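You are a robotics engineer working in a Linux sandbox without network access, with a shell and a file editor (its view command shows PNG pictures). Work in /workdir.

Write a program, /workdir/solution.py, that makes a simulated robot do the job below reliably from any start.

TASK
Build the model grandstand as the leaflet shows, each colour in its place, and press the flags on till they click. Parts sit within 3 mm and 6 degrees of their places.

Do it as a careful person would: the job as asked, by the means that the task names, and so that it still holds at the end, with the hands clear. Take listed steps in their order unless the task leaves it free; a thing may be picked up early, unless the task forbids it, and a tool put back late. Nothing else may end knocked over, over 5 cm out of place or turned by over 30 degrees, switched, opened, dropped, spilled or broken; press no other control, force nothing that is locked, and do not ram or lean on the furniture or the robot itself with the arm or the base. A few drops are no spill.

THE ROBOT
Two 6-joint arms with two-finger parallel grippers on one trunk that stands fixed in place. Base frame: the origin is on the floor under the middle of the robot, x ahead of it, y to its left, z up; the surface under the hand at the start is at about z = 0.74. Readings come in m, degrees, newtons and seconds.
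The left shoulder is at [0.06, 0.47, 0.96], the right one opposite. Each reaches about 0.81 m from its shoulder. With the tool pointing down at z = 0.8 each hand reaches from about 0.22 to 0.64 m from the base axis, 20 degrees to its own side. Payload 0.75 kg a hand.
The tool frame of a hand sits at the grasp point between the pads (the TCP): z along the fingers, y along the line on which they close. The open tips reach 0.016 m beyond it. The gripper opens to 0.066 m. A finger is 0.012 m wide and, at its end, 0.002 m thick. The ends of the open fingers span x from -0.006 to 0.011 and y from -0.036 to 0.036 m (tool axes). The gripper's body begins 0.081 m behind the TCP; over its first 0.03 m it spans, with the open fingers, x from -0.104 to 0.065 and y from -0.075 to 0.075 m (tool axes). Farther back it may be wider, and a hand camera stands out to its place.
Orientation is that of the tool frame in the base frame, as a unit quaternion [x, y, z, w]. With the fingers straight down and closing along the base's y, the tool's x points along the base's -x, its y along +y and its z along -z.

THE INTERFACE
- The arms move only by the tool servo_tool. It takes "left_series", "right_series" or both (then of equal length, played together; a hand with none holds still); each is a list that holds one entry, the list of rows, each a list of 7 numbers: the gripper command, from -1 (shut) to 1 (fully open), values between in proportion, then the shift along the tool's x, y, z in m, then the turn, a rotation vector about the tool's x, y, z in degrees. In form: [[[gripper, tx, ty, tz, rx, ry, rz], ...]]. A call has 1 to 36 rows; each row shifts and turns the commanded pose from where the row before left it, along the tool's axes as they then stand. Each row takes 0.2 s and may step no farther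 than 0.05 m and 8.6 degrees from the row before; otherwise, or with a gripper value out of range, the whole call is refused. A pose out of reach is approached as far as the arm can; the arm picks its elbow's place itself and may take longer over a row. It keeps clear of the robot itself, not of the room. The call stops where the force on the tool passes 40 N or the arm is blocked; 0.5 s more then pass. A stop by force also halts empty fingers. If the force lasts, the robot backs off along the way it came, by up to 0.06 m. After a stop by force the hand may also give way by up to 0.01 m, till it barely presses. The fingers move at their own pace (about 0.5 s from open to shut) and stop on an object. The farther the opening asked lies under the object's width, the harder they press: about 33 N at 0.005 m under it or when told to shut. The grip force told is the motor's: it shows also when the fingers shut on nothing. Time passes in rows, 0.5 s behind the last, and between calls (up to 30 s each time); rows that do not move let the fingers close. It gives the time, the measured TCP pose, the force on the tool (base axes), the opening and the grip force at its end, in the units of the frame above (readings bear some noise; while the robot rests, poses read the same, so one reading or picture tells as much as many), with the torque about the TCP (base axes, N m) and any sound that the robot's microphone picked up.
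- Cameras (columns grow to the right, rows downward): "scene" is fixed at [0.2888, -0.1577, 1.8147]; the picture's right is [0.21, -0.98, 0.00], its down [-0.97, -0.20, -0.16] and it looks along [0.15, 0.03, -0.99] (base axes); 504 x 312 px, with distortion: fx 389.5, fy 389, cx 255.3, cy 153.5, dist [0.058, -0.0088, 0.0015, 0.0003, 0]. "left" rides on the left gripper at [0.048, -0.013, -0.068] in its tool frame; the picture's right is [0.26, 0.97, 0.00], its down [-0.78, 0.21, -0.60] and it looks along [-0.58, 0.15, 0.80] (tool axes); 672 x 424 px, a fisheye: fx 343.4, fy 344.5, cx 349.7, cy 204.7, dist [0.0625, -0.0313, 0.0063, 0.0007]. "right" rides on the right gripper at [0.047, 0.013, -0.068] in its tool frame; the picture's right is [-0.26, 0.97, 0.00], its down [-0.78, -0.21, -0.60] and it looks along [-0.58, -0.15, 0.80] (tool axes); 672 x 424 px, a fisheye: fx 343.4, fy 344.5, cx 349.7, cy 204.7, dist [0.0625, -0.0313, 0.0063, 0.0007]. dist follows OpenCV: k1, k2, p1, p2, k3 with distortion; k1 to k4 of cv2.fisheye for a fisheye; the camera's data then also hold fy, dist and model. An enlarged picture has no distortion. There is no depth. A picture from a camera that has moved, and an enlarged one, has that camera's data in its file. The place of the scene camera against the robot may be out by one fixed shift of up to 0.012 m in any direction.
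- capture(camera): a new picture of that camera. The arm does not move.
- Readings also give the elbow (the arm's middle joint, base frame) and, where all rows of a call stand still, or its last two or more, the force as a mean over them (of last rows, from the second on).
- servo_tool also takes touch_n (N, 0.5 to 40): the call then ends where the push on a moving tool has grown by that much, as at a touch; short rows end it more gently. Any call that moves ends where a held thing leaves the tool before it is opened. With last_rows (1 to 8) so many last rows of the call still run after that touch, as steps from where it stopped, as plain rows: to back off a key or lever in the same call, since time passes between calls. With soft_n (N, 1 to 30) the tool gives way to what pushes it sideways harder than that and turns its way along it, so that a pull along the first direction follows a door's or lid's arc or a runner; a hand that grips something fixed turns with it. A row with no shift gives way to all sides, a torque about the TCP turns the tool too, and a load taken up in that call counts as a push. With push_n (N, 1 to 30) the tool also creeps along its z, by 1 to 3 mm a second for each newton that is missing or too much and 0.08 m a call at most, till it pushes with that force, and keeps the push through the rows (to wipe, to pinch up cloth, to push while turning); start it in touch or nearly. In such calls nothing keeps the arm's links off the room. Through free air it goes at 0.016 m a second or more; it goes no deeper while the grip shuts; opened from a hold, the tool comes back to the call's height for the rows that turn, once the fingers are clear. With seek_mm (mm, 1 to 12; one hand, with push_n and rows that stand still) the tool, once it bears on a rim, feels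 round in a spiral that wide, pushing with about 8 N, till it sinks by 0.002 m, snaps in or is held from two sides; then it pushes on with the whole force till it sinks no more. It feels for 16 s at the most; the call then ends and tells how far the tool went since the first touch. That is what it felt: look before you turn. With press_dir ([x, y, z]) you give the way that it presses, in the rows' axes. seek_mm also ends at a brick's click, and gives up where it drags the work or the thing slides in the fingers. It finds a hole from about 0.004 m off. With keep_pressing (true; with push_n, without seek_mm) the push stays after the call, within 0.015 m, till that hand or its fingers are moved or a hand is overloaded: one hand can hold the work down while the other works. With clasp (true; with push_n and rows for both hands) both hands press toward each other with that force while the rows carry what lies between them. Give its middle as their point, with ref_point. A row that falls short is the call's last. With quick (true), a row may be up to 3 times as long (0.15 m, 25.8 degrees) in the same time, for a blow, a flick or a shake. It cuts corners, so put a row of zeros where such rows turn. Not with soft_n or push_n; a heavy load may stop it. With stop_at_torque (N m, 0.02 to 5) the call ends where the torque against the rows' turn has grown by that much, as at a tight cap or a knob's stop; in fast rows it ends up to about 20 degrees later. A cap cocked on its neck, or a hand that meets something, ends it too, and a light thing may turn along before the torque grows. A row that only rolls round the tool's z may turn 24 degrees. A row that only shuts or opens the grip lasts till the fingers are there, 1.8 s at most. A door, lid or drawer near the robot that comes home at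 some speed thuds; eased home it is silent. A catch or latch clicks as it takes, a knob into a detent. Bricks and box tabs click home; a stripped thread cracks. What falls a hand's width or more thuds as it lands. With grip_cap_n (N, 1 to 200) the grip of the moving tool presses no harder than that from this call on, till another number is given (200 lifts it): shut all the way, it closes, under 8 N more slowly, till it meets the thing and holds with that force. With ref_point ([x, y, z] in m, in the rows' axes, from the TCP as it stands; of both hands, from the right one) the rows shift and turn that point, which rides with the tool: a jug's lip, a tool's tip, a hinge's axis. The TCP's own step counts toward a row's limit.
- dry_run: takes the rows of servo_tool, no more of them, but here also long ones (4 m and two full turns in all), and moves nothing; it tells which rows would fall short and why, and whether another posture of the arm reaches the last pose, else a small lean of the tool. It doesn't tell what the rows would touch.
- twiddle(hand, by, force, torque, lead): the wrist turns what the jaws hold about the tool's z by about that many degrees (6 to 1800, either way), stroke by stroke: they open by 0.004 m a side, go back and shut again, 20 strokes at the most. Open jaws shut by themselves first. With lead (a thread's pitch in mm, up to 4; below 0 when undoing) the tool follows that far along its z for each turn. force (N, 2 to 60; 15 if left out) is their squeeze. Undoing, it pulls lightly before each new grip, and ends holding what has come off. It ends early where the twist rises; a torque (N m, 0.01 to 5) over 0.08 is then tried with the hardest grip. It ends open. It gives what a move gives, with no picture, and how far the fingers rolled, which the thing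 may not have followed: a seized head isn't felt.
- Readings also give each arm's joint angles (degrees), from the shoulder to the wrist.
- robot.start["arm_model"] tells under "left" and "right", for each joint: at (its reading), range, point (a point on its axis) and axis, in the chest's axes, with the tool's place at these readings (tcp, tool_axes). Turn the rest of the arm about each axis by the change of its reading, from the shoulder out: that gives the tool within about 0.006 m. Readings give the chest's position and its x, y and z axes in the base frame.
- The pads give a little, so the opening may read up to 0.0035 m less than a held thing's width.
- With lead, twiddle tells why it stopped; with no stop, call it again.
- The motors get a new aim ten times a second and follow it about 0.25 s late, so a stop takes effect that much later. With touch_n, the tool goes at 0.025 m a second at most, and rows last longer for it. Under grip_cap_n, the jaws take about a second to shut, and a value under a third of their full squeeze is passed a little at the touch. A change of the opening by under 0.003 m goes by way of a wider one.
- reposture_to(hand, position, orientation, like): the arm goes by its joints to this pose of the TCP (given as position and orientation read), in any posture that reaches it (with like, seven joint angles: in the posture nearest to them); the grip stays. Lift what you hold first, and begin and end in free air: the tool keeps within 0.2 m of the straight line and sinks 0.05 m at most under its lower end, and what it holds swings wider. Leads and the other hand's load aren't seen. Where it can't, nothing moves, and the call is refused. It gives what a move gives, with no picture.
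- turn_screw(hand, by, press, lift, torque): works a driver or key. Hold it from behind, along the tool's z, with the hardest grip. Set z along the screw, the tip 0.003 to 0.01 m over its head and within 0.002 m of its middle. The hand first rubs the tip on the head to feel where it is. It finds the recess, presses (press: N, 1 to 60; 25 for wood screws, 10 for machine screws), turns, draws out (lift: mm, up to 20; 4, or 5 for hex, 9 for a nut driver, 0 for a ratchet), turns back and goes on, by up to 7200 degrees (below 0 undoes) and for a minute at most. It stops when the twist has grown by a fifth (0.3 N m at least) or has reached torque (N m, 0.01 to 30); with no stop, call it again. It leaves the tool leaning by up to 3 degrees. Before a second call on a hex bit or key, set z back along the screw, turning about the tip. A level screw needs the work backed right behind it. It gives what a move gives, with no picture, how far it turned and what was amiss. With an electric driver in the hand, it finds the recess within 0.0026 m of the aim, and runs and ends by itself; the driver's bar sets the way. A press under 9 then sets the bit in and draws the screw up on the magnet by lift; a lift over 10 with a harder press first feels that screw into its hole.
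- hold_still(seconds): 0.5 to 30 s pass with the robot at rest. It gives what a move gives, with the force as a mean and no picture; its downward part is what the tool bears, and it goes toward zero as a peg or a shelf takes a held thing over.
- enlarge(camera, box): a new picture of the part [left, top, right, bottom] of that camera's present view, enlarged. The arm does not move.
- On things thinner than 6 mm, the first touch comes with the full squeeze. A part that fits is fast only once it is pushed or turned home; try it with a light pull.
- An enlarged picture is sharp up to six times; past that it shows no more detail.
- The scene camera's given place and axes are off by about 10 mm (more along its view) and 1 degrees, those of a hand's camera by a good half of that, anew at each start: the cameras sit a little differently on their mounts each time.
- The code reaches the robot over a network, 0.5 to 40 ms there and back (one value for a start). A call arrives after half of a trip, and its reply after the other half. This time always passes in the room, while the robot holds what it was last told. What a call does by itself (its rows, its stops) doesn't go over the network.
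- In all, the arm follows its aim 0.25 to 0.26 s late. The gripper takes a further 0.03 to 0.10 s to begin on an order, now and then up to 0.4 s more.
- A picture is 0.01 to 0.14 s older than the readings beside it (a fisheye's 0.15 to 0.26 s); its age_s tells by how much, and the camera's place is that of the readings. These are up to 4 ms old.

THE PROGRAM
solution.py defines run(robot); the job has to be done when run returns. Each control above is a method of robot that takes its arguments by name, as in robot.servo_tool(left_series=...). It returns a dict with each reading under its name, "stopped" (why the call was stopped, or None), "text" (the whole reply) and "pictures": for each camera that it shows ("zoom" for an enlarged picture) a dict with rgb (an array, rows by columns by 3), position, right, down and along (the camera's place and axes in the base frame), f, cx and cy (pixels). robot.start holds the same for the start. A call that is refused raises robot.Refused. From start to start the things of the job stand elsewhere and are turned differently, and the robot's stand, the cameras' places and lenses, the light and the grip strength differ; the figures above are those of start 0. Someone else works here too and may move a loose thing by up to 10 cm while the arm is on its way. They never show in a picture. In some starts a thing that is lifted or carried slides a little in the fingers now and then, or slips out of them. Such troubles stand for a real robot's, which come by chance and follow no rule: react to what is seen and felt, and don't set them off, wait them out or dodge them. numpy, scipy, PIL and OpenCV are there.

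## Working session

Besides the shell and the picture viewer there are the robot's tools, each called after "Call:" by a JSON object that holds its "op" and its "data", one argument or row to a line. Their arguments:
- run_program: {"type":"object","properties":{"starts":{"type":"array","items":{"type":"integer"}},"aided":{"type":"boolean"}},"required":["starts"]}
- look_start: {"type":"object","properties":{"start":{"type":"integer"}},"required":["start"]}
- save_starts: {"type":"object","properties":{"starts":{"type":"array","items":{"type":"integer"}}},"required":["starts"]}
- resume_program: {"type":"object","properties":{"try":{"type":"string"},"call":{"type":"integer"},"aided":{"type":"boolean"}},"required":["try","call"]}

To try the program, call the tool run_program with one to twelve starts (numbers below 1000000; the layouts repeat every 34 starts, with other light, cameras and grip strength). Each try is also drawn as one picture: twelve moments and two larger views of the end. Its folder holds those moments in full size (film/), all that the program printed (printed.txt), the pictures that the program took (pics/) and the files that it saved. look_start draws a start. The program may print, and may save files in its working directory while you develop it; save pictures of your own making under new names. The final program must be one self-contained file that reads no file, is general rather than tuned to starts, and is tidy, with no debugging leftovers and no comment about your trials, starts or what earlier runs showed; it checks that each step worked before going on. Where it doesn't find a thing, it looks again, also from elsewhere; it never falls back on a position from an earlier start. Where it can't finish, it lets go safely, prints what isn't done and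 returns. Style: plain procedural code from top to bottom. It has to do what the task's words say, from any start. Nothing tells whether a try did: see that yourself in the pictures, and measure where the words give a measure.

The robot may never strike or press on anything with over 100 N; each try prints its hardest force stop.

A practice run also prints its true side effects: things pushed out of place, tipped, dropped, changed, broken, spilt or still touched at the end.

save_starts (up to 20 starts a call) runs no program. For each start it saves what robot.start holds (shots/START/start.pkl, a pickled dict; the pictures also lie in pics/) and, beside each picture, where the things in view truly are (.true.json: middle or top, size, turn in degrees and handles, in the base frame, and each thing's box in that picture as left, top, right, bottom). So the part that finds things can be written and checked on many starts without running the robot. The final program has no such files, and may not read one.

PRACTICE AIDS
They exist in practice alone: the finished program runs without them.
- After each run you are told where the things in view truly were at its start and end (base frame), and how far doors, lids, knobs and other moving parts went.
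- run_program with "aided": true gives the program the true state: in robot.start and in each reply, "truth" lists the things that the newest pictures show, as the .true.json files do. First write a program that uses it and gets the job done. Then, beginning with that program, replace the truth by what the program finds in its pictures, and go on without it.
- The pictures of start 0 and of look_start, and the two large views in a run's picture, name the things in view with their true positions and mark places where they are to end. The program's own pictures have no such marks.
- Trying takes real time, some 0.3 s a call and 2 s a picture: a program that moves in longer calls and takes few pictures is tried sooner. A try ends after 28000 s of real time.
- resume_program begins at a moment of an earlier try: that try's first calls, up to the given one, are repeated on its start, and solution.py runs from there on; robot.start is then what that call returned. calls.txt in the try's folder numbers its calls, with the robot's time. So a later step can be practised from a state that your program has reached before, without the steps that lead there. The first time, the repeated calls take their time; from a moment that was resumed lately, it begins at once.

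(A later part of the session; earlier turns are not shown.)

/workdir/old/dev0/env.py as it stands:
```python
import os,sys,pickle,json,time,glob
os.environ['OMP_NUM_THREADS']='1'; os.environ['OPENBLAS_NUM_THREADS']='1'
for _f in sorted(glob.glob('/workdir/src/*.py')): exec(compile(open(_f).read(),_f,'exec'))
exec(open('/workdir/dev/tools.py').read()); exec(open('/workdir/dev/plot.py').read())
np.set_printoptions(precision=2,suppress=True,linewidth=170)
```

```bash
cd /workdir && cat src/d_parts.py src/b_fit.py
```

```text
# ---------------------------------------------------------------- the gripper (mm, tool axes)

PAD = np.array([3.2, 0, 12]) * MM
GAP = 4 * MM
OPEN = 66 * MM


@functools.cache
def gripper():
    """The shut gripper in pieces: each with its solid, the side to which it opens and the step of its skin."""
    pieces = []
    for side in (-1, 1):
        sections = [(z, xs, side * np.array(ys)) for z, xs, ys in (
            (16, (-1.7, 8.2), (0, 1.8)), (-2, (-8.2, 11.9), (1.7, 9.7)),
            (-38, (-21, 19), (5.2, 25.5)), (-75, (-27, 19.5), (8, 28.5)))]
        pieces += [(loft(*sections[k:k + 2]), side, step) for k, step in enumerate((4, 9, 14))]
        pieces.append((solid([(20 + 8.8 * np.cos(a), side * y, -50 + 8.8 * np.sin(a))
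                              for a in np.arange(6) * np.pi / 3 for y in (6, 26)]), side, 14))
    body = (box((-34, 27), (-77, 77), (-100, -73)), box((27, 62), (-28, 28), (-115, -70)),
            box((-105, -34), (-30, 30), (-145, -81)), box((-38, 38), (-42, 42), (-240, -100)))
    return pieces + [(piece, 0, step) for piece, step in zip(body, (22, 22, 24, 34))]


@functools.cache
def gripper_skin():
    """For each piece of the shut gripper: points on it, the side to which it opens and the room that it needs."""
    return [(skin_of(piece, step * MM), side, (0.4 * step - 1.2) * MM) for piece, side, step in gripper()]


def finger_tips(width):
    """The outline of the finger tips, by which a camera finds its place on the hand."""
    half = width / 2 / MM
    model = make_model([loft((16, (-1.7, 8.2), side * (half + np.array([0, 1.8]))),
                             (-20, (-14.5, 15.4), side * (half + np.array([3.5, 17.6])))) for side in (-1, 1)])
    keep = model["at"][:, 2] > -16 * MM
    model = {key: value if key == "solids" else value[keep] for key, value in model.items()}
    return dict(model, crease=np.zeros(keep.sum(), bool), black=True)


# ---------------------------------------------------------------- the kit (mm; x to the back, y to the left)

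TABLE_TOP = 0.74
MAT, TABLE = -17.7, -23.7
SLOTS = (-80, 0, 80)
CORNERS = ((53, 113), (-53, 113), (53, -113), (-53, -113))
FRAME_STANDS = ((75, -180), (75, -232), (75, -284))
POST_STANDS = ((45, -345), (100, -345), (45, -397), (100, -397))
WALL_STAND = (-20, -290)
BOARD_STANDS = ((-82, -355), (-82, -220))
SINK = 12


def kit_shape():
    """The mat with the stands of the parts; the origin is where the middle of the base plate's top is at first."""
    stands = [(at, 45.3, 9.4, 7.4) for at in FRAME_STANDS] + [(at, 11.3, 11.3, 13.5) for at in POST_STANDS]
    stands += [(WALL_STAND, 8.3, 103.5, 19.5)] + [(at, 8.4, 52.4, 7.4) for at in BOARD_STANDS]
    solids = [box((-193, 133), (-428, 428), (TABLE, MAT - 0.15))]
    solids += [column(*at, [(z, half_x, half_y) for z in (MAT, MAT + height)]) for at, half_x, half_y, height in stands]
    pegs = [column(-145, y, [(MAT, 4, 4), (MAT + 9, 4, 4)]) for y in (-324, -384)]
    return dict(make_model(solids), bulk=solids + pegs, paints=["mat"] + ["wood"] * len(solids[1:] + pegs))


def plate_shape():
    solids = [box((-66, 66), (-126, 126), (MAT, 0))]
    marks = [edge for y in SLOTS for edge in rim(0, y, 0, 39.2, 3.2)] + rim(53, 0, 0, 2.2, 97.2)
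    marks += [edge for y in (-51, 51) for edge in rim(-53, y, 0, 2.2, 46.2)]
    marks += [edge for x, y in CORNERS for edge in rim(x, y, 0, 5.2, 5.2)]
    return dict(make_model(solids, marks), bulk=solids, paints=["white"])


def room_solids():
    """The table and the wall at its right end, around the kit's origin."""
    return [box((-225, 480), (-600, 600), (TABLE - 40, TABLE)), box((-900, 900), (-800, -603), (-100, 900))]


def leaflet_shape():
    """The sheet, with x up its face, and the dark picture in its corner; its bulk takes in its stand."""
    return dict(make_model([box((0, 297), (-210, 210), (-3, 0))], 3 * rim(45, -125.5, 0, 34, 66.5)),
                bulk=[box((-10, 305), (-218, 218), (-130, 8))], paints=["any"])


def rests_of(solids, middle):
    """The poses in which a body can lie on the plane z = 0, with its middle over the origin."""
    weight = np.average([s["middle"] for s in solids], 0, [ConvexHull(s["corners"]).volume for s in solids])
    hull, rests = ConvexHull(np.concatenate([s["corners"] for s in solids])), []
    heights = -hull.equations @ np.r_[weight, 1]
    for k in np.argsort(heights):
        down = hull.equations[k, :3]
        stable = (hull.equations @ np.r_[weight + heights[k] * down, 1]).max() < 0.02 * MM
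        if stable and heights[k] < 3 * heights.min() + 3 * MM and all(down @ T[2, :3] > -0.9 for T in rests):
            R = Rotation.align_vectors([-UP], [down])[0].as_matrix()
            rests.append(poses(R, np.r_[-(R @ middle)[:2], -hull.equations[k, 3]]))
    return rests


def part_shape(solids, marks, bulk, pinches, hold, sink, turns=(0,), stands=False):
    """A part: its edges; its bulk, as solids with their paints; its pinches, as (xs, ys, zs, axis that the
    fingers close along, turn about z, cost); the best place to hold it with the distances that matter; how deep
    it sinks into its place; the turns about z that leave it the same; and whether it stands by itself."""
    shape = dict(make_model(solids, marks), bulk=[s for s, _ in bulk], paints=[paint for _, paint in bulk],
                 pinches=pinches, hold=np.array(hold) * MM, sink=sink * MM, turns=turns, stands=stands)
    corners = np.concatenate([s["corners"] for s in shape["bulk"]])
    middle = (corners.min(0) + corners.max(0)) / 2
    radius = np.linalg.norm(corners - middle, axis=1).max()
    skin = np.concatenate([skin_of(s, 3 * MM + radius / 12) for s in shape["bulk"]])
    return dict(shape, corners=corners, middle=middle, radius=radius, frail=radius < 0.04, skin=skin, rests=rests_of(shape["bulk"], middle),
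                feet=corners[corners[:, 2] < 0.1 * MM], scatter=scattered(shape["bulk"], 160),
                levers=np.linalg.norm(np.cross((corners - middle)[:, None], np.eye(3)), axis=-1).max(0))


def panel_shape(half_length, height):
    faces = (-2, 2), (-half_length, half_length)
    panel = column(0, 0, [(0, 1, half_length - 1), (1.7, 2, half_length), (height, 2, half_length)])
    pinches = [(*faces, (SINK + 2, height), 0, 0, 0)] + [((-6, 6), faces[1], (0, height), 2, 0, 3)] * (height < 55)
    return part_shape([panel], [], [(box(*faces, (0, height)), "own")], pinches, ((0, 0, height - 12), (50, 40, 25)), SINK)


def frame_shape():
    steps = ((-39, 28), (-13, 45), (13, 62))
    solids = [column(0, 0, [(0, 37.8, 1.8), (1.7, 39, 3), (28, 39, 3)]),
              box((-13, 39), (-3, 3), (28, 45)), box((13, 39), (-3, 3), (45, 62))]
    solids += [column(x + 13, 0, [(z, 4, 3), (z + 4.6, 4, 3), (z + 7, 2.4, 1.4)]) for x, z in steps]
    bulk = [(box((x, x + 26), (-3, 3), (0, z)), "own") for x, z in steps]
    bulk += [(box((x + 9, x + 17), (-3, 3), (z, z + 7)), "own") for x, z in steps]
    pinches = [((x, 39), (-3, 3), (SINK + 2, z), 1, 0, 0) for x, z in steps]
    pinches += [((x + 7, x + 19), (-6.5, 6.5), (0, z + 7), 2, 0, 4) for x, z in steps[:2]]
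    pinches += [((-13, 39), (-6.5, 6.5), (28, 45), 0, 0, 4), ((13, 39), (-6.5, 6.5), (45, 62), 0, 0, 4)]
    return part_shape(solids, [], bulk, pinches, ((0, 0, 28), (25, 25, 25)), SINK)


def row_shape(peg):
    plank = (-12, 12), (-100, 100), (0, 9)
    solids = [box(*plank), column(0, peg, [(9, 2.5, 2.5), (14.2, 2.5, 2.5), (16, 1.3, 1.3)])]
    solids += [pebble((8.9, 11.9), (y - 9, y + 9), (7.7, 19), 1) for y in range(-90, 100, 20)]
    marks = [edge for y in SLOTS for edge in rim(0, y, 9, 4.45, 3.45) + rim(0, y, 0, 4.45, 3.45, -UP)]
    bulk = [(box(*plank), "own"), (box((9, 12), (-99, 99), (9, 19)), "own"),
            (box((-2.5, 2.5), (peg - 2.5, peg + 2.5), (9, 16)), "own")]
    return part_shape(solids, marks, bulk, [((-12, 12), (-72, 72), (2.5, 13), 0, 0, 0)], ((0, 0, 6.5), (50, 35, 3)), 7, stands=True)


def figure_shape():
    hips, torso = ((-6, 6), (-6.9, 6.9), (0, 8.3)), ((-4.5, 5.5), (-7.5, 7.5), (7.6, 21.1))
    head = [(24.5 + 4.2 * np.sin(a), 4.2 * np.cos(a)) for a in np.radians((-60, -20, 15, 50, 80))]
    solids = [pebble(*hips, 1.3), pebble(*torso, 2.4), lathe(0, 0, head, 12), box((-6.4, -2), (-2.9, 2.9), (25.4, 26.1))]
    for side in (-1, 1):
        solids.append(pebble((-12, -4), (0.6 * side, 6.5 * side), (0.2, 5.6), 1.8))
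        solids.append(rounded([(0, 6.4 * side, 18), (-7, 5 * side, 7.6)], 1.9))
    bulk = [(box(*hips), "navy"), (box((-12, -6), (-6.5, 6.5), (0, 5.6)), "navy"), (box(*torso), "own"),
            (lathe(0, 0, [(21.1, 3), (24.3, 4), (27.8, 2.5)], 6), "own")]
    pinches = [(*torso, 1, 0, 0), (*torso, 0, 0, 0.5), (*hips, 1, 0, 0.5)]
    pinches += [((-4, 4), (-8.2, 8.2), torso[2], 1, turn, 3 + abs(turn) / 20) for turn in (-45, -30, -15, 15, 30, 45)]
    return part_shape(solids, [], bulk, pinches, ((0.5, 0, 13.5), (8, 8, 8)), 7, stands=True)


def post_shape():
    solids = [column(0, 0, [(0, 3.8, 3.8), (1.8, 5, 5), (112, 5, 5)]),
              column(0, 0, [(112, 3, 3), (116.5, 3, 3), (121, 1.15, 1.15)])]
    shaft = (-5, 5), (-5, 5), (30, 112)
    bulk = [(box((-5, 5), (-5, 5), (0, 112)), "own"), (box((-3, 3), (-3, 3), (112, 121)), "own")]
    pinches = [(*shaft, 0, 0, 0), (*shaft, 1, 0, 0)]
    return part_shape(solids, [], bulk, pinches, ((0, 0, 85), (5, 5, 60)), SINK, (0, 90, 180, 270))


def roof_shape():
    plate, sign = box((-63, 63), (-124, 124), (0, 4)), ((-8, 8), (-48, 48), (4, 26))
    pins = [lathe(0, y, [(4, 2.5), (11.3, 2.5), (13.1, 1.3)], 12) for y in (-81, 81)]
    marks = [edge for x, y in CORNERS for edge in rim(x, y, 4, 3.5, 3.5) + rim(x, y, 0, 3.5, 3.5, -UP)]
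    bulk = [(plate, "own"), (box(*sign), "white")] + [(column(0, y, [(4, 2.5, 2.5), (13, 2.5, 2.5)]), "own") for y in (-81, 81)]
    return part_shape([plate, box(*sign)] + pins, marks, bulk, [(*sign, 0, 0, 0)], ((0, 0, 12), (20, 20, 15)), 9, (0, 180), True)


def flag_shape():
    cloth = box((-0.6, 0.6), (-25.6, -1.6), (37, 53))
    solids = [lathe(0, 0, [(0, 6.5), (12.9, 6.5)], 16), lathe(0, 0, [(12.9, 1.65), (54, 1.65)], 8), cloth]
    bulk = [(column(0, 0, [(0, 6.4, 6.4), (13, 6.4, 6.4)]), "own"), (box((-1.5, 1.5), (-1.5, 1.5), (13, 54)), "own"), (cloth, "own")]
    pinches = [((-6.5, 6.5), (-6.5, 6.5), (0, 13), 0, turn, 0) for turn in (0, 90)]
    return part_shape(solids, [], bulk, pinches, ((0, 0, 7), (4, 4, 6)), 9, stands=True)


# ---------------------------------------------------------------- fitting models to pictures

WAYS = 12


def smooth(pic):
    if "smooth" not in pic:
        pic["smooth"] = cv2.GaussianBlur(pic["rgb"].astype(np.float32), (0, 0), 0.8)
    return pic["smooth"]


def edge_maps(pic, level):
    """How much each pixel, or its neighbourhood of 2 ** level pixels, looks like an edge of each direction."""
    maps = pic.setdefault("edge maps", {})
    if not maps:
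        image = cv2.GaussianBlur(smooth(pic), (0, 0), 0.7)
        gx, gy = cv2.Sobel(image, -1, 1, 0, scale=0.125), cv2.Sobel(image, -1, 0, 1, scale=0.125)
        ones = np.ones((1, 3), np.float32)
        xx, yy, xy = cv2.transform(gx * gx, ones), cv2.transform(gy * gy, ones), cv2.transform(gx * gy, ones)
        size, angle = cv2.cartToPolar(xx - yy, 2 * xy)
        size = size / (size + np.float32(30))
        cos, sin = size * np.cos(angle), size * np.sin(angle)
        full = []
        for k in range(WAYS):
            c, s = np.float32(np.cos(2 * np.pi * k / WAYS)), np.float32(np.sin(2 * np.pi * k / WAYS))
            full.append(np.clip((cos * c + sin * s - 0.6 * size) * 640, 0, 255).astype(np.uint8))
        maps[0] = np.array(full)
    if level not in maps:
        finer = edge_maps(pic, level - 1)
        wide = [cv2.addWeighted(cv2.dilate(m, np.ones((3, 3), np.uint8)), 0.6, m, 0.4, 0) for m in finer]
        maps[level] = np.array([cv2.pyrDown(m) for m in wide])
    return maps[level]


def darkness(pic, level=0):
    maps = pic.setdefault("dark maps", {})
    if level not in maps:
        maps[level] = cv2.pyrDown(darkness(pic, level - 1)) if level else np.clip(np.log(110 / (smooth(pic).max(-1) + 5)), 0, 1)
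    return maps[level]


def thinned(ids, most):
    return ids[np.linspace(0, len(ids) - 1, min(len(ids), most)).astype(int)], max(1, len(ids) / most)


def visible_edges(view, model, T, most):
    """The edge points that show in the view (picture, camera pose, solids in the way) if the model has the pose T,
    which of them lie on its contour, and the length of edge that each stands for."""
    pic, camera, blockers = view
    eye = moved(inv(T), camera[:3, 3])
    to_eye = unit(eye - model["at"])
    f1, f2 = np.sum(to_eye * model["n1"], 1), np.sum(to_eye * model["n2"], 1)
    contour = (f1 > 0) != (f2 > 0)
    P = moved(inv(camera) @ T, model["at"])
    shows = contour | (model["crease"] & (np.minimum(f1, f2) > 0.12))
    shows &= (P[:, 2] > 0.01) & in_picture(pic, to_pixels(pic, P), 3) & (np.abs(np.sum(to_eye * model["way"], 1)) < 0.97)
    ids, thinning = thinned(np.flatnonzero(shows), 3 * most)
    ids = ids[~shaded(model["solids"], eye, model["at"][ids], -0.1 * MM)]
    ids = ids[~shaded(blockers, camera[:3, 3], moved(T, model["at"][ids] + 1.5 * MM * to_eye[ids]))]
    ids, further = thinned(ids, most)
    return ids, contour[ids], model["length"][ids] * thinning * further


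def outline(view, model, T, ids, contour):
    """The pixels of edge points, their outward normals, and how they move with a twist of the model."""
    pic, M = view[0], inv(view[1]) @ T
    at = model["at"][ids]
    P = moved(M, at)
    uv = to_pixels(pic, P)
    D = np.stack([(to_pixels(pic, P + 1e-5 * axis) - uv) / 1e-5 for axis in M[:3, :3].T], -1)
    along = np.einsum("nij,nj->ni", D, model["way"][ids])
    normal = unit(along)[:, ::-1] * (1, -1)
    inward = np.where(contour[:, None], -unit(model["n1"][ids] + model["n2"][ids]), model["dark"][ids])
    normal *= np.where(np.einsum("ni,nij,nj->n", normal, D, inward) > 0, -1, 1)[:, None]
    return dict(uv=uv, normal=normal, J=np.concatenate([D, np.cross(at[:, None], D)], -1), scale=np.linalg.norm(along, axis=1),
                signed=model["dark"][ids].any(1), noise=np.hypot(0.45, 0.1 * MM * pic["f"] / np.linalg.norm(P, axis=1)))


def edge_offsets(pic, seen, reach, black):
    """For each outline point, how far off along its normal the likeliest edge lies, and how clear it is."""
    steps = np.arange(-reach - 1, reach + 1.01, 0.5)
    line = seen["uv"][:, None] + steps[:, None] * seen["normal"][:, None]
    side = (seen["normal"][:, ::-1] * (1, -1))[:, None]
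    profile = sum(sample(smooth(pic), line + k * side) for k in (-1.2, 0, 1.2)) / 3
    change = profile[:, 2:] - profile[:, :-2]
    size = np.where(seen["signed"][:, None] & (change.sum(-1) < 0), 0, np.linalg.norm(change, axis=-1))
    if black:
        dark = sample(darkness(pic), line)
        size *= np.clip(0.5 + 10 * (dark[:, :-2] - dark[:, 2:]), 0.1, 1)
    before, middle, after = size[:, :-2], size[:, 1:-1], size[:, 2:]
    clear = middle ** 2 / (middle ** 2 + 40) * (middle >= before) * (middle > after)
    merit = clear * np.sqrt(middle / (size.max(1, keepdims=True) + 1e-6)) * np.exp(-(steps[2:-2] / reach) ** 2)
    best = merit.argmax(1)
    pick = np.arange(len(best)), best
    shift = 0.25 * (before[pick] - after[pick]) / np.minimum(before[pick] - 2 * middle[pick] + after[pick], -1e-6)
    return steps[2:-2][best] + np.clip(shift, -0.25, 0.25), clear[pick]


def refine(view, model, T, cov, now, reaches, most):
    """Draws the model from the pose `now` onto the nearest edges; T and cov are what was believed before."""
    ids, contour, _ = visible_edges(view, model, now, most)
    if len(ids) < 12:
        return dict(pose=T, cov=cov, score=0.0, count=len(ids), strain=0.0)
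    prior = np.linalg.inv(cov)
    for reach in reaches:
        seen = outline(view, model, now, ids, contour)
        reach = round(reach * max(1, np.median(seen["noise"]) / 0.7))
        offset, clear = edge_offsets(view[0], seen, reach, "black" in model)
        J = np.einsum("ni,nij->nj", seen["normal"], seen["J"])
        gap, x = twist_of(inv(now) @ T), np.zeros(6)
        share = min(0.5, 40 / len(ids)) / seen["noise"] ** 2
        for width in reach * np.array([1, 0.7, 0.5, 0.35, 0.35]):
            w = clear * share / (1 + ((offset - J @ x) / width) ** 2) ** 2
            info = J.T @ (J * w[:, None]) + prior
            x = np.linalg.solve(info, J.T @ (w * offset) + prior @ gap)
        now = now @ from_twist(x)
    match = clear * np.exp(-((offset - J @ x) / (2.2 * seen["noise"])) ** 2)
    gap = twist_of(inv(now) @ T)
    return dict(pose=now, cov=np.linalg.inv(info), score=match.mean(), count=len(ids), strain=gap @ prior @ gap)


def explained(view, model, T):
    """How long the edges of the picture are that the model explains at the pose T, less its own that don't show.
    Each edge of the picture counts only once, and those of a rare direction count most."""
    ids, contour, length = visible_edges(view, model, T, 500)
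    if len(ids) < 12:
        return 0.0
    seen = outline(view, model, T, ids, contour)
    offset, clear = edge_offsets(view[0], seen, 2, False)
    match, length = clear * np.exp(-(offset / (2.2 * seen["noise"])) ** 2), length * seen["scale"]
    normal, span = seen["normal"], 2 * np.median(length)
    at = seen["uv"] + offset[:, None] * normal
    across, along = (np.einsum("ijk,ik->ij", at[:, None] - at, way) for way in (normal, normal[:, ::-1] * (1, -1)))
    parallel = (normal @ normal.T) ** 8
    rivals = (parallel * np.exp(-across ** 2) * np.clip(1 - np.abs(along) / span, 0, 1)) @ (match * length) / span
    return (match / np.maximum(rivals, 1) - 0.5 * (1 - match)) @ (length / (0.15 + parallel @ length / length.sum()))


def search(view, model, T, cov, tries=1500, keep=3):
    """The poses within the prior that best cover edges of the picture, by annealed sampling."""
    ids, contour, _ = visible_edges(view, model, T, 160)
    if len(ids) < 12:
        return []
    pic, seen, root = view[0], outline(view, model, T, ids, contour), np.linalg.cholesky(cov)
    G = (seen["J"] @ root).reshape(-1, 6)
    gains, axes = np.linalg.eigh(G.T @ G / len(ids))
    gains = np.sqrt(np.maximum(gains, 1e-9))
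    if gains.max() < 0.7:
        return []
    root, G = root @ axes, (G @ axes).astype(np.float32)
    way = np.round(np.arctan2(seen["normal"][:, 1], seen["normal"][:, 0]) / np.pi * WAYS).astype(int) % WAYS
    Z = RANDOM.normal(size=(2 * tries, 6))
    for stage, level in enumerate(np.repeat(np.arange(int(np.clip(np.log2(gains.max() / 2), 0, 3)), -1, -1), 2)):
        if stage:
            Z = Z[RANDOM.choice(len(Z), tries, p=chance)]
            Z = Z + RANDOM.normal(size=Z.shape) * np.minimum(2.0 ** level / gains, 0.5) * RANDOM.uniform(0.1, 1, (tries, 1))
        maps = edge_maps(pic, level)
        uv = ((Z.astype(np.float32) @ G.T).reshape(len(Z), -1, 2) + seen["uv"].astype(np.float32)) / 2 ** level
        u, v = np.moveaxis(np.clip((uv + 0.5).astype(int), 0, np.array(maps.shape[:0:-1]) - 1), -1, 0)
        merit = maps[way, v, u].mean(1) / 255 - 0.004 * np.sum(Z * Z, 1)
        if "black" in model:
            dark, out = darkness(pic, level), 1.5 * seen["normal"]
            merit += 2 * (sample(dark, uv - out) - sample(dark, uv + out)).mean(1)
        chance = 1 / (np.argsort(np.argsort(-merit)) + 0.02 * tries) ** 2
        chance /= chance.sum()
    found = []
    for z in Z[np.argsort(-merit)[:tries // 2]]:
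        if len(found) < keep and all(norm((z - other) * gains) > 3 for other in found):
            found.append(z)
    return [T @ from_twist(root @ z) for z in found]


def fit(view, model, T, cov, around=None):
    """The pose of the model, known roughly as T with the covariance cov, that best matches the view."""
    around = cov if around is None else around
    rough = [refine(view, model, T, around, start, (4, 2), 200) for start in [T] + search(view, model, T, around)]
    best = max(rough, key=lambda r: r["score"] - 0.003 * r["strain"])
    return refine(view, model, T, cov, best["pose"], (3, 2, 2), 500)
```

```bash
cd /workdir && cat src/h_find.py; cat dev/env.py
```

```text
# ---------------------------------------------------------------- finding things by their paint

PAINTS = dict(  # log(red / green) and log(blue / green) against the base plate, and the range of brightness
    mat=(-0.23, 0.17, 0.25, 0.85), wood=(0.19, -0.27, 0.35, 2), white=(0, 0.01, 0.55, 2), navy=(-0.09, 0.19, 0.05, 0.38),
    red=(0.68, -0.02, 0.3, 2), blue=(-0.32, 0.46, 0.4, 2), teal=(-0.41, 0.03, 0.2, 0.85), green=(-0.5, -0.37, 0.2, 1),
    yellow=(0.18, -0.82, 0.25, 2), orange=(0.52, -0.53, 0.3, 2))


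def tints(rgb):
    """For each pixel log(red / green), log(blue / green) and the log of its brightness."""
    logs = np.log(rgb + 6)
    return np.stack([logs[..., 0] - logs[..., 1], logs[..., 2] - logs[..., 1], logs.max(-1)], -1)


def from_above(view, T, half, step):
    """The picture laid onto the plane z = 0 of the pose T, out to `half` along x and y, and where it shows."""
    pic, camera, blockers = view
    xs, ys = (np.arange(-round(h / step), round(h / step) + 1) * step for h in half)
    points = moved(T, np.stack(np.meshgrid(xs, ys, [0.0], indexing="ij"), -1)[:, :, 0])
    uv = to_pixels(pic, moved(inv(camera), points))
    shows = in_picture(pic, uv, 2)
    shows[shows] = ~shaded(blockers, camera[:3, 3], points[shows] + 2 * MM * UP, 1.5 * MM)
    return tints(sample(smooth(pic), uv)), shows, points


def find_kit(world, arm):
    """Looks for the light base plate on the blue mat. Gives whether it was found."""
    kit, step = world["kit"], 4 * MM
    pic = take_picture(world, arm)
    if not observe_fingers(world, arm, pic):
        return False
    level = pose((0.47, 0, TABLE_TOP - TABLE * MM))
    tint, shows, points = from_above(view_of(world, pic, kit), level, (0.4, 0.5), step)
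    mat = np.clip((tint[..., 1] - tint[..., 0] - 0.1) * 6, 0, 1)
    plate = np.clip((0.33 - np.abs(tint[..., 1] - tint[..., 0] + 0.1)) * 8, 0, 1) * np.clip((tint[..., 2] - 4.4) * 4, 0, 1)
    maps = (np.dstack([plate, mat]) * shows[..., None]).astype(np.float32)
    grid, found = np.stack(np.mgrid[-48:49, -48:49], -1) * step, []
    for yaw in range(-45, 46, 5):
        beyond = (np.abs(grid @ about(2, yaw)[:2, :2]) - (0.066, 0.126)).max(-1)
        masks = np.dstack([beyond < 0, (beyond > 0) & (beyond < 0.04)])
        scores = cv2.filter2D(maps[..., 0], -1, masks[..., 0] / masks[..., 0].sum())
        scores *= cv2.filter2D(maps[..., 1], -1, masks[..., 1] / masks[..., 1].sum())
        found.append((scores.max(), yaw, points.reshape(-1, 3)[scores.argmax()]))
    _, yaw, middle = max(found, key=lambda f: f[0])
    assume(world, kit, None, pose(middle, (0, 0, yaw)), spread((100, 100, 2), (0.05, 0.05, 10)))
    result = match(world, world["plate"], pic, spread((8, 8, 15), (2.5, 2.5, 3)))
    kit["known"] = result["score"] > 0.55 and result["count"] > 150
    if kit["known"]:
        learn(world, world["plate"], arm["camera"], result)
    return kit["known"]


def look(world, arm):
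    """A whole picture, in which the kit shows the camera where it is, and what the bare plate's white is like."""
    pic = take_picture(world, arm)
    observe_kit(world, pic)
    tint, shows, _ = from_above(view_of(world, pic, world["plate"]), place(world["plate"]), (0.045, 0.12), 5 * MM)
    if shows.sum() > 150 and not any(part["built"] for part in world["parts"]):
        arm["camera"]["white"] = 0.4 * arm["camera"]["white"] + 0.6 * np.median(tint[shows], 0)
    return pic


def find_leaflet(world, arm):
    """Measures where the leaflet stands behind the mat, so that the arms keep off it."""
    leaflet, pic = world["leaflet"], look(world, arm)
    view, usual = view_of(world, pic, leaflet), leaflet["local"]
    doubt = spread_about(poses(usual[:3, :3].T, 0), (12, 12, 1), (0.1, 0.7, 4))
    best = max((fit(view, leaflet["shape"], place(world["kit"]) @ pose((0, y, 0)) @ usual, doubt)
                for y in np.arange(-0.1, 0.11, 0.02)), key=lambda result: result["score"])
    if best["score"] > 0.5:
        leaflet["local"] = inv(place(world["kit"])) @ best["pose"]


def get_bearings(world):
    """Finds the kit, and shows it to each camera in several postures, which tells the errors of the arms."""
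    for arm in world["arms"]:
        travel(world, arm, home(arm))
    for arm, y in itertools.product(world["arms"][::-1], (0.1, 0.2, 0.0)):
        if not world["kit"]["known"]:
            travel(world, arm, aimed((0.40, -y * arm["side"], 1.04), 0, -10))
            find_kit(world, arm)
    need(world["kit"]["known"], "the base plate is not to be seen")
    for arm in world["arms"][::-1]:
        side, fingers_seen = arm["side"], False
        for x, y, z, yaw, tilt in ((-0.05, 0.08, 0.24, 0, 0), (-0.03, 0.07, 0.17, 35, 15), (0, 0.08, 0.16, 90, 20),
                                   (-0.06, 0.1, 0.16, -30, 5), (-0.1, 0.05, 0.14, 20, 40)):
            T = aimed(moved(place(world["kit"]), (x, -y * side, z)), yaw * side, tilt)
            for _ in range(30):
                if joints_for(arm, T)[1] < 8:
                    T = pose(0.01 * unit(arm["shoulder"] - T[:3, 3]) * (1, 1, 0)) @ T
            travel(world, arm, T)
            fingers_seen = fingers_seen or observe_fingers(world, arm, take_picture(world, arm))
            look(world, arm)
        need(fingers_seen, f"the {arm['name']} camera doesn't show its fingers")
        if arm["name"] == "right":
            find_leaflet(world, arm)
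        travel(world, arm, home(arm))


def go_and_see(world, arm, points, distance, slopes, solids=(), across=()):
    """Takes the arm to where its camera sees the points well. Gives whether it could."""
    views, _ = viewpoints(world, arm, points, distance, slopes, surroundings(world, arm) + list(solids), across)
    for T in views[:40:8]:
        way = route(world, arm, T)
        if way is not None:
            drive(world, arm, way)
            set_fingers(world, arm, OPEN)
            return True
    return False


def on_table(world, pic, part, T, half, step):
    """The same, leaving out what is known to be something else and what lies beyond the table."""
    view = view_of(world, pic, part)
    tint, shows, points = from_above(view, T, half, step)
    eye, at = moved(inv(place(world["kit"])), view[1][:3, 3]), moved(inv(place(world["kit"])), points)
    at = eye + (at - eye) * (TABLE * MM - eye[2]) / (at[..., 2:] - eye[2])
    shows &= (at[..., 0] > -0.222) & (np.abs(at[..., 1]) < 0.595)
    white = [s for s in view[2] if s["paint"] in ("white", "any") and s["corners"][:, 2].max() > T[2, 3] + 1.5 * MM]
    shows[shows] = ~shaded(white, view[1][:3, 3], moved(place(world["kit"]), at[shows]), 3 * MM)
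    return tint, shows, points


def paint_maps(tint, camera, paints):
    """How much each pixel looks like each of the paints rather than like any other, from -1 to 1."""
    tint, off = tint - camera["white"].astype(np.float32), {}
    for paint, (red, blue, darkest, lightest) in PAINTS.items():
        colour = np.hypot(tint[..., 0] - red, tint[..., 1] - blue) / (0.12 + 0.22 * norm((red, blue)))
        shade = np.maximum(np.log(darkest) - tint[..., 2], tint[..., 2] - np.log(lightest)).clip(0) / 0.25
        off[paint] = np.hypot(colour, shade)
    return np.dstack([np.clip(np.min([off[k] for k in off if k not in (paint, "teal")], 0).clip(0, 3) - off[paint], -1, 1)
                      for paint in paints]).astype(np.float32)


def paints_of(part):
    """A part's own paint and its other one."""
    return [part["paint"], next((paint for paint in part["shape"]["paints"] if paint != "own"), part["paint"])]


def ground(world, point):
    """The height, in the kit's frame, of the plate, the mat or the table under a point of that frame."""
    solids = placed(world["plate"]["shape"]["solids"][0], world["plate"]["local"]), world["kit"]["shape"]["solids"][0]
    return next((s["corners"][:, 2].max() for s in solids if depth_in(s, np.r_[point[:2], s["middle"][2]]) > 0), TABLE * MM)


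def silhouette(shape, T, eye, step, size):
    """How a part at the pose T shows on the plane z = 0: masks of its own paint, its other paint and its rim."""
    label = np.zeros((2 * size + 1, 2 * size + 1), np.uint8)
    for s, paint in sorted(zip(shape["bulk"], shape["paints"]), key=lambda item: -norm(moved(T, item[0]["middle"]) - eye)):
        rays = moved(T, s["corners"]) - eye
        flat = (eye - rays * eye[2] / rays[:, 2:])[:, 1::-1] / step + size
        cv2.fillConvexPoly(label, cv2.convexHull(np.round(flat * 8).astype(np.int32)), 1 + (paint != "own"), shift=3)
    around = (cv2.dilate(label, np.ones((9, 9), np.uint8)) > 0) & (cv2.dilate(label, np.ones((3, 3), np.uint8)) == 0)
    return np.dstack([label == 1, label == 2, -2.5 * around]).astype(np.float32)


def guess_poses(world, pic, part, spot, reach):
    """The poses of a part, lying within reach of a spot in the kit's frame, that best explain the paints in
    the picture: a list of (share of the part's paint seen, pose), and a function that rates any pose so."""
    shape = part["shape"]
    floor = place(world["kit"]) @ pose(np.r_[spot[:2], ground(world, spot)])
    eye, step = moved(inv(floor), place(pic["camera"])[:3, 3]), np.clip(shape["radius"] / 22, 0.8 * MM, 3 * MM)
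    size = int(shape["radius"] * (1 + 1.5 * norm(eye[:2]) / eye[2] * (shape["radius"] < 0.07)) / step) + 6
    tint, shows, _ = on_table(world, pic, part, floor, [size * step + reach] * 2, step)
    maps = paint_maps(tint, pic["camera"], paints_of(part)) * shows[..., None]
    maps = np.dstack([maps * np.float32([1, 0.6]), maps[..., 0].clip(0)])
    found, padded, shifts = [], [fft.next_fast_len(len(maps), True)] * 2, len(maps) - 2 * size
    spectrum = fft.rfft2(np.moveaxis(maps, -1, 0), padded)
    for rest, yaw in itertools.product(shape["rests"], np.arange(0, 360, 15 if shape["radius"] < 0.04 else 6)):
        T = poses(about(2, yaw), 0) @ rest
        masks = silhouette(shape, T, eye, step, size)
        scores = fft.irfft2((spectrum * fft.rfft2(np.moveaxis(masks, -1, 0), padded).conj()).sum(0), padded)[:shifts, :shifts]
        shift = (np.array(np.unravel_index(scores.argmax(), scores.shape)) - len(scores) // 2) * step
        found.append((scores.max() * (1 + 0.15 * (T[2, 2] > 0.9)), masks[..., :2].sum(), floor @ poses(np.eye(3), np.r_[shift, 0]) @ T))
    area, best = np.mean([f[1] for f in found]), []
    for score, _, T in sorted(found, key=lambda f: -f[0])[:40]:
        if len(best) < 6 and all(norm(turn_of(inv(T) @ other @ pose(turn=(0, 0, turn)))) > 40 for _, other in best for turn in shape["turns"]):
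            best.append((score / area, T))
    return best, lambda T: (maps * silhouette(shape, inv(floor) @ T, eye, step, len(maps) // 2)).sum() / area


def pin_down(world, pic, part, spot, reach):
    """Finds the pose of a part near a spot by its paints and its edges. Gives whether it is there."""
    shape, view, kit = part["shape"], view_of(world, pic, part), place(world["kit"])
    guesses, rate = guess_poses(world, pic, part, spot, reach)
    fits, long, slim = [], shape["radius"] > 0.04, np.ptp(shape["corners"], axis=0) > 1.9 * shape["radius"]
    for share, T in guesses:
        if share > max(0.05, guesses[0][0] - 0.3):
            level = poses((inv(T) @ kit)[:3, :3], shape["middle"])
            doubt = spread_about(pose(shape["middle"]), 3 + 5 * slim, 2.5 + 7.5 * slim) if long else spread_about(level, (3, 3, 2), 7)
            result = fit(view, shape, T, doubt)
            fits.append(dict(result, doubt=doubt, painted=rate(result["pose"]), explains=explained(view, shape, result["pose"])))
    most = max([result["explains"] for result in fits] + [50])
    best = max(fits, default=None, key=lambda r: r["explains"] / most + 0.5 * r["painted"] - 0.005 * r["strain"] + 0.1 * r["pose"][2, 2])
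    if not best or best["score"] < max(0.42, 0.56 - 0.5 * best["painted"]) or best["count"] < 60 or best["painted"] < (0.42 if long else 0.08):
        return False
    assume(world, part, world["kit"], inv(kit) @ best["pose"], best["doubt"])
    part["known"] = True
    learn(world, part, pic["camera"], match(world, part, pic, spread(0.1, 0.1)))
    return True


def blobs(paint, radius):
    """How much each pixel of a paint map stands out as a blob of about this radius, rather than as a line or an area."""
    blurred = cv2.GaussianBlur(paint, (0, 0), 0.2 * radius)
    shifts = np.round(1.1 * radius * about(2, np.arange(0, 180, 10.0))[:, :2, 0]).astype(int)
    lines = np.max([np.minimum(np.roll(blurred, shift, (0, 1)), np.roll(blurred, -shift, (0, 1))) for shift in shifts], 0)
    return blurred - np.maximum(lines, cv2.GaussianBlur(paint, (0, 0), 0.6 * radius))


def spot_parts(world, arm, parts):
    """Looks for the parts, the large ones first, in what the arm's camera shows from where it is."""
    pic, kit, step = look(world, arm), place(world["kit"]), 2 * MM
    for part in sorted(parts, key=lambda part: -part["shape"]["radius"]):
        radius = part["shape"]["radius"]
        tint, shows, points = on_table(world, pic, part, kit @ pose((0.02, 0, (MAT + 6) * MM)), (0.25, 0.59), step)
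        peaks = blobs(paint_maps(tint, arm["camera"], [part["paint"]])[..., 0].clip(0) * shows, radius / step)
        for _ in range(4):
            spot, peak = points.reshape(-1, 3)[peaks.argmax()], peaks.max()
            if peak < 0.08 or part["known"]:
                break
            peaks[np.linalg.norm(points - spot, axis=-1) < radius] = 0
            share, T = guess_poses(world, pic, part, moved(inv(kit), spot), 0.7 * radius)[0][0]
            if share > (0.45 if radius > 0.04 else 0.08 - 0.35 * peak):
                middle = moved(T, part["shape"]["middle"])
                close = take_picture(world, arm, middle, 1.1 * radius + 15 * MM)
                if not pin_down(world, close, part, moved(inv(kit), middle), 12 * MM):
                    part["hints"].append(moved(inv(kit), middle))
            elif share > 0.25:
                part["hints"].append(moved(inv(kit), spot))


def survey(world, wanted):
    """Looks over the table, from ever new sides, till the wanted parts and all other loose ones are found."""
    patches = (("right", (-210, -70), (-230, 60)), ("left", (-210, 130), (140, 420)), ("right", (-210, -30), (-540, -200)),
               ("right", (0, 190), (-520, -160)), ("left", (-210, 130), (-120, 140)))
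    sights = [[] for _ in patches]
    for distance in (0.36, 0.3, 0.25):
        for (name, xs, ys), before in zip(patches, sights):
            missing = [part for part in world["parts"] if not part["known"]]
            if not any(part is each for part in missing for each in wanted):
                return
            arm = world["arms"][name == "right"]
            points = moved(place(world["kit"]), np.array(list(itertools.product(np.linspace(*xs, 5), np.linspace(*ys, 7), [MAT + 15]))) * MM)
            if go_and_see(world, arm, points, distance, (75, 88, 60, 48), [], before):
                before.append(unit(points.mean(0) - place(arm["camera"])[:3, 3]))
                spot_parts(world, arm, missing)
import os,sys,pickle,json,time,glob,types
os.environ['OMP_NUM_THREADS']='1'; os.environ['OPENBLAS_NUM_THREADS']='1'
for _f in sorted(glob.glob('/workdir/src/*.py')): exec(compile(open(_f).read(),_f,'exec'))
exec(open('/workdir/dev/tools.py').read())
np.set_printoptions(precision=2,suppress=True,linewidth=170)
```

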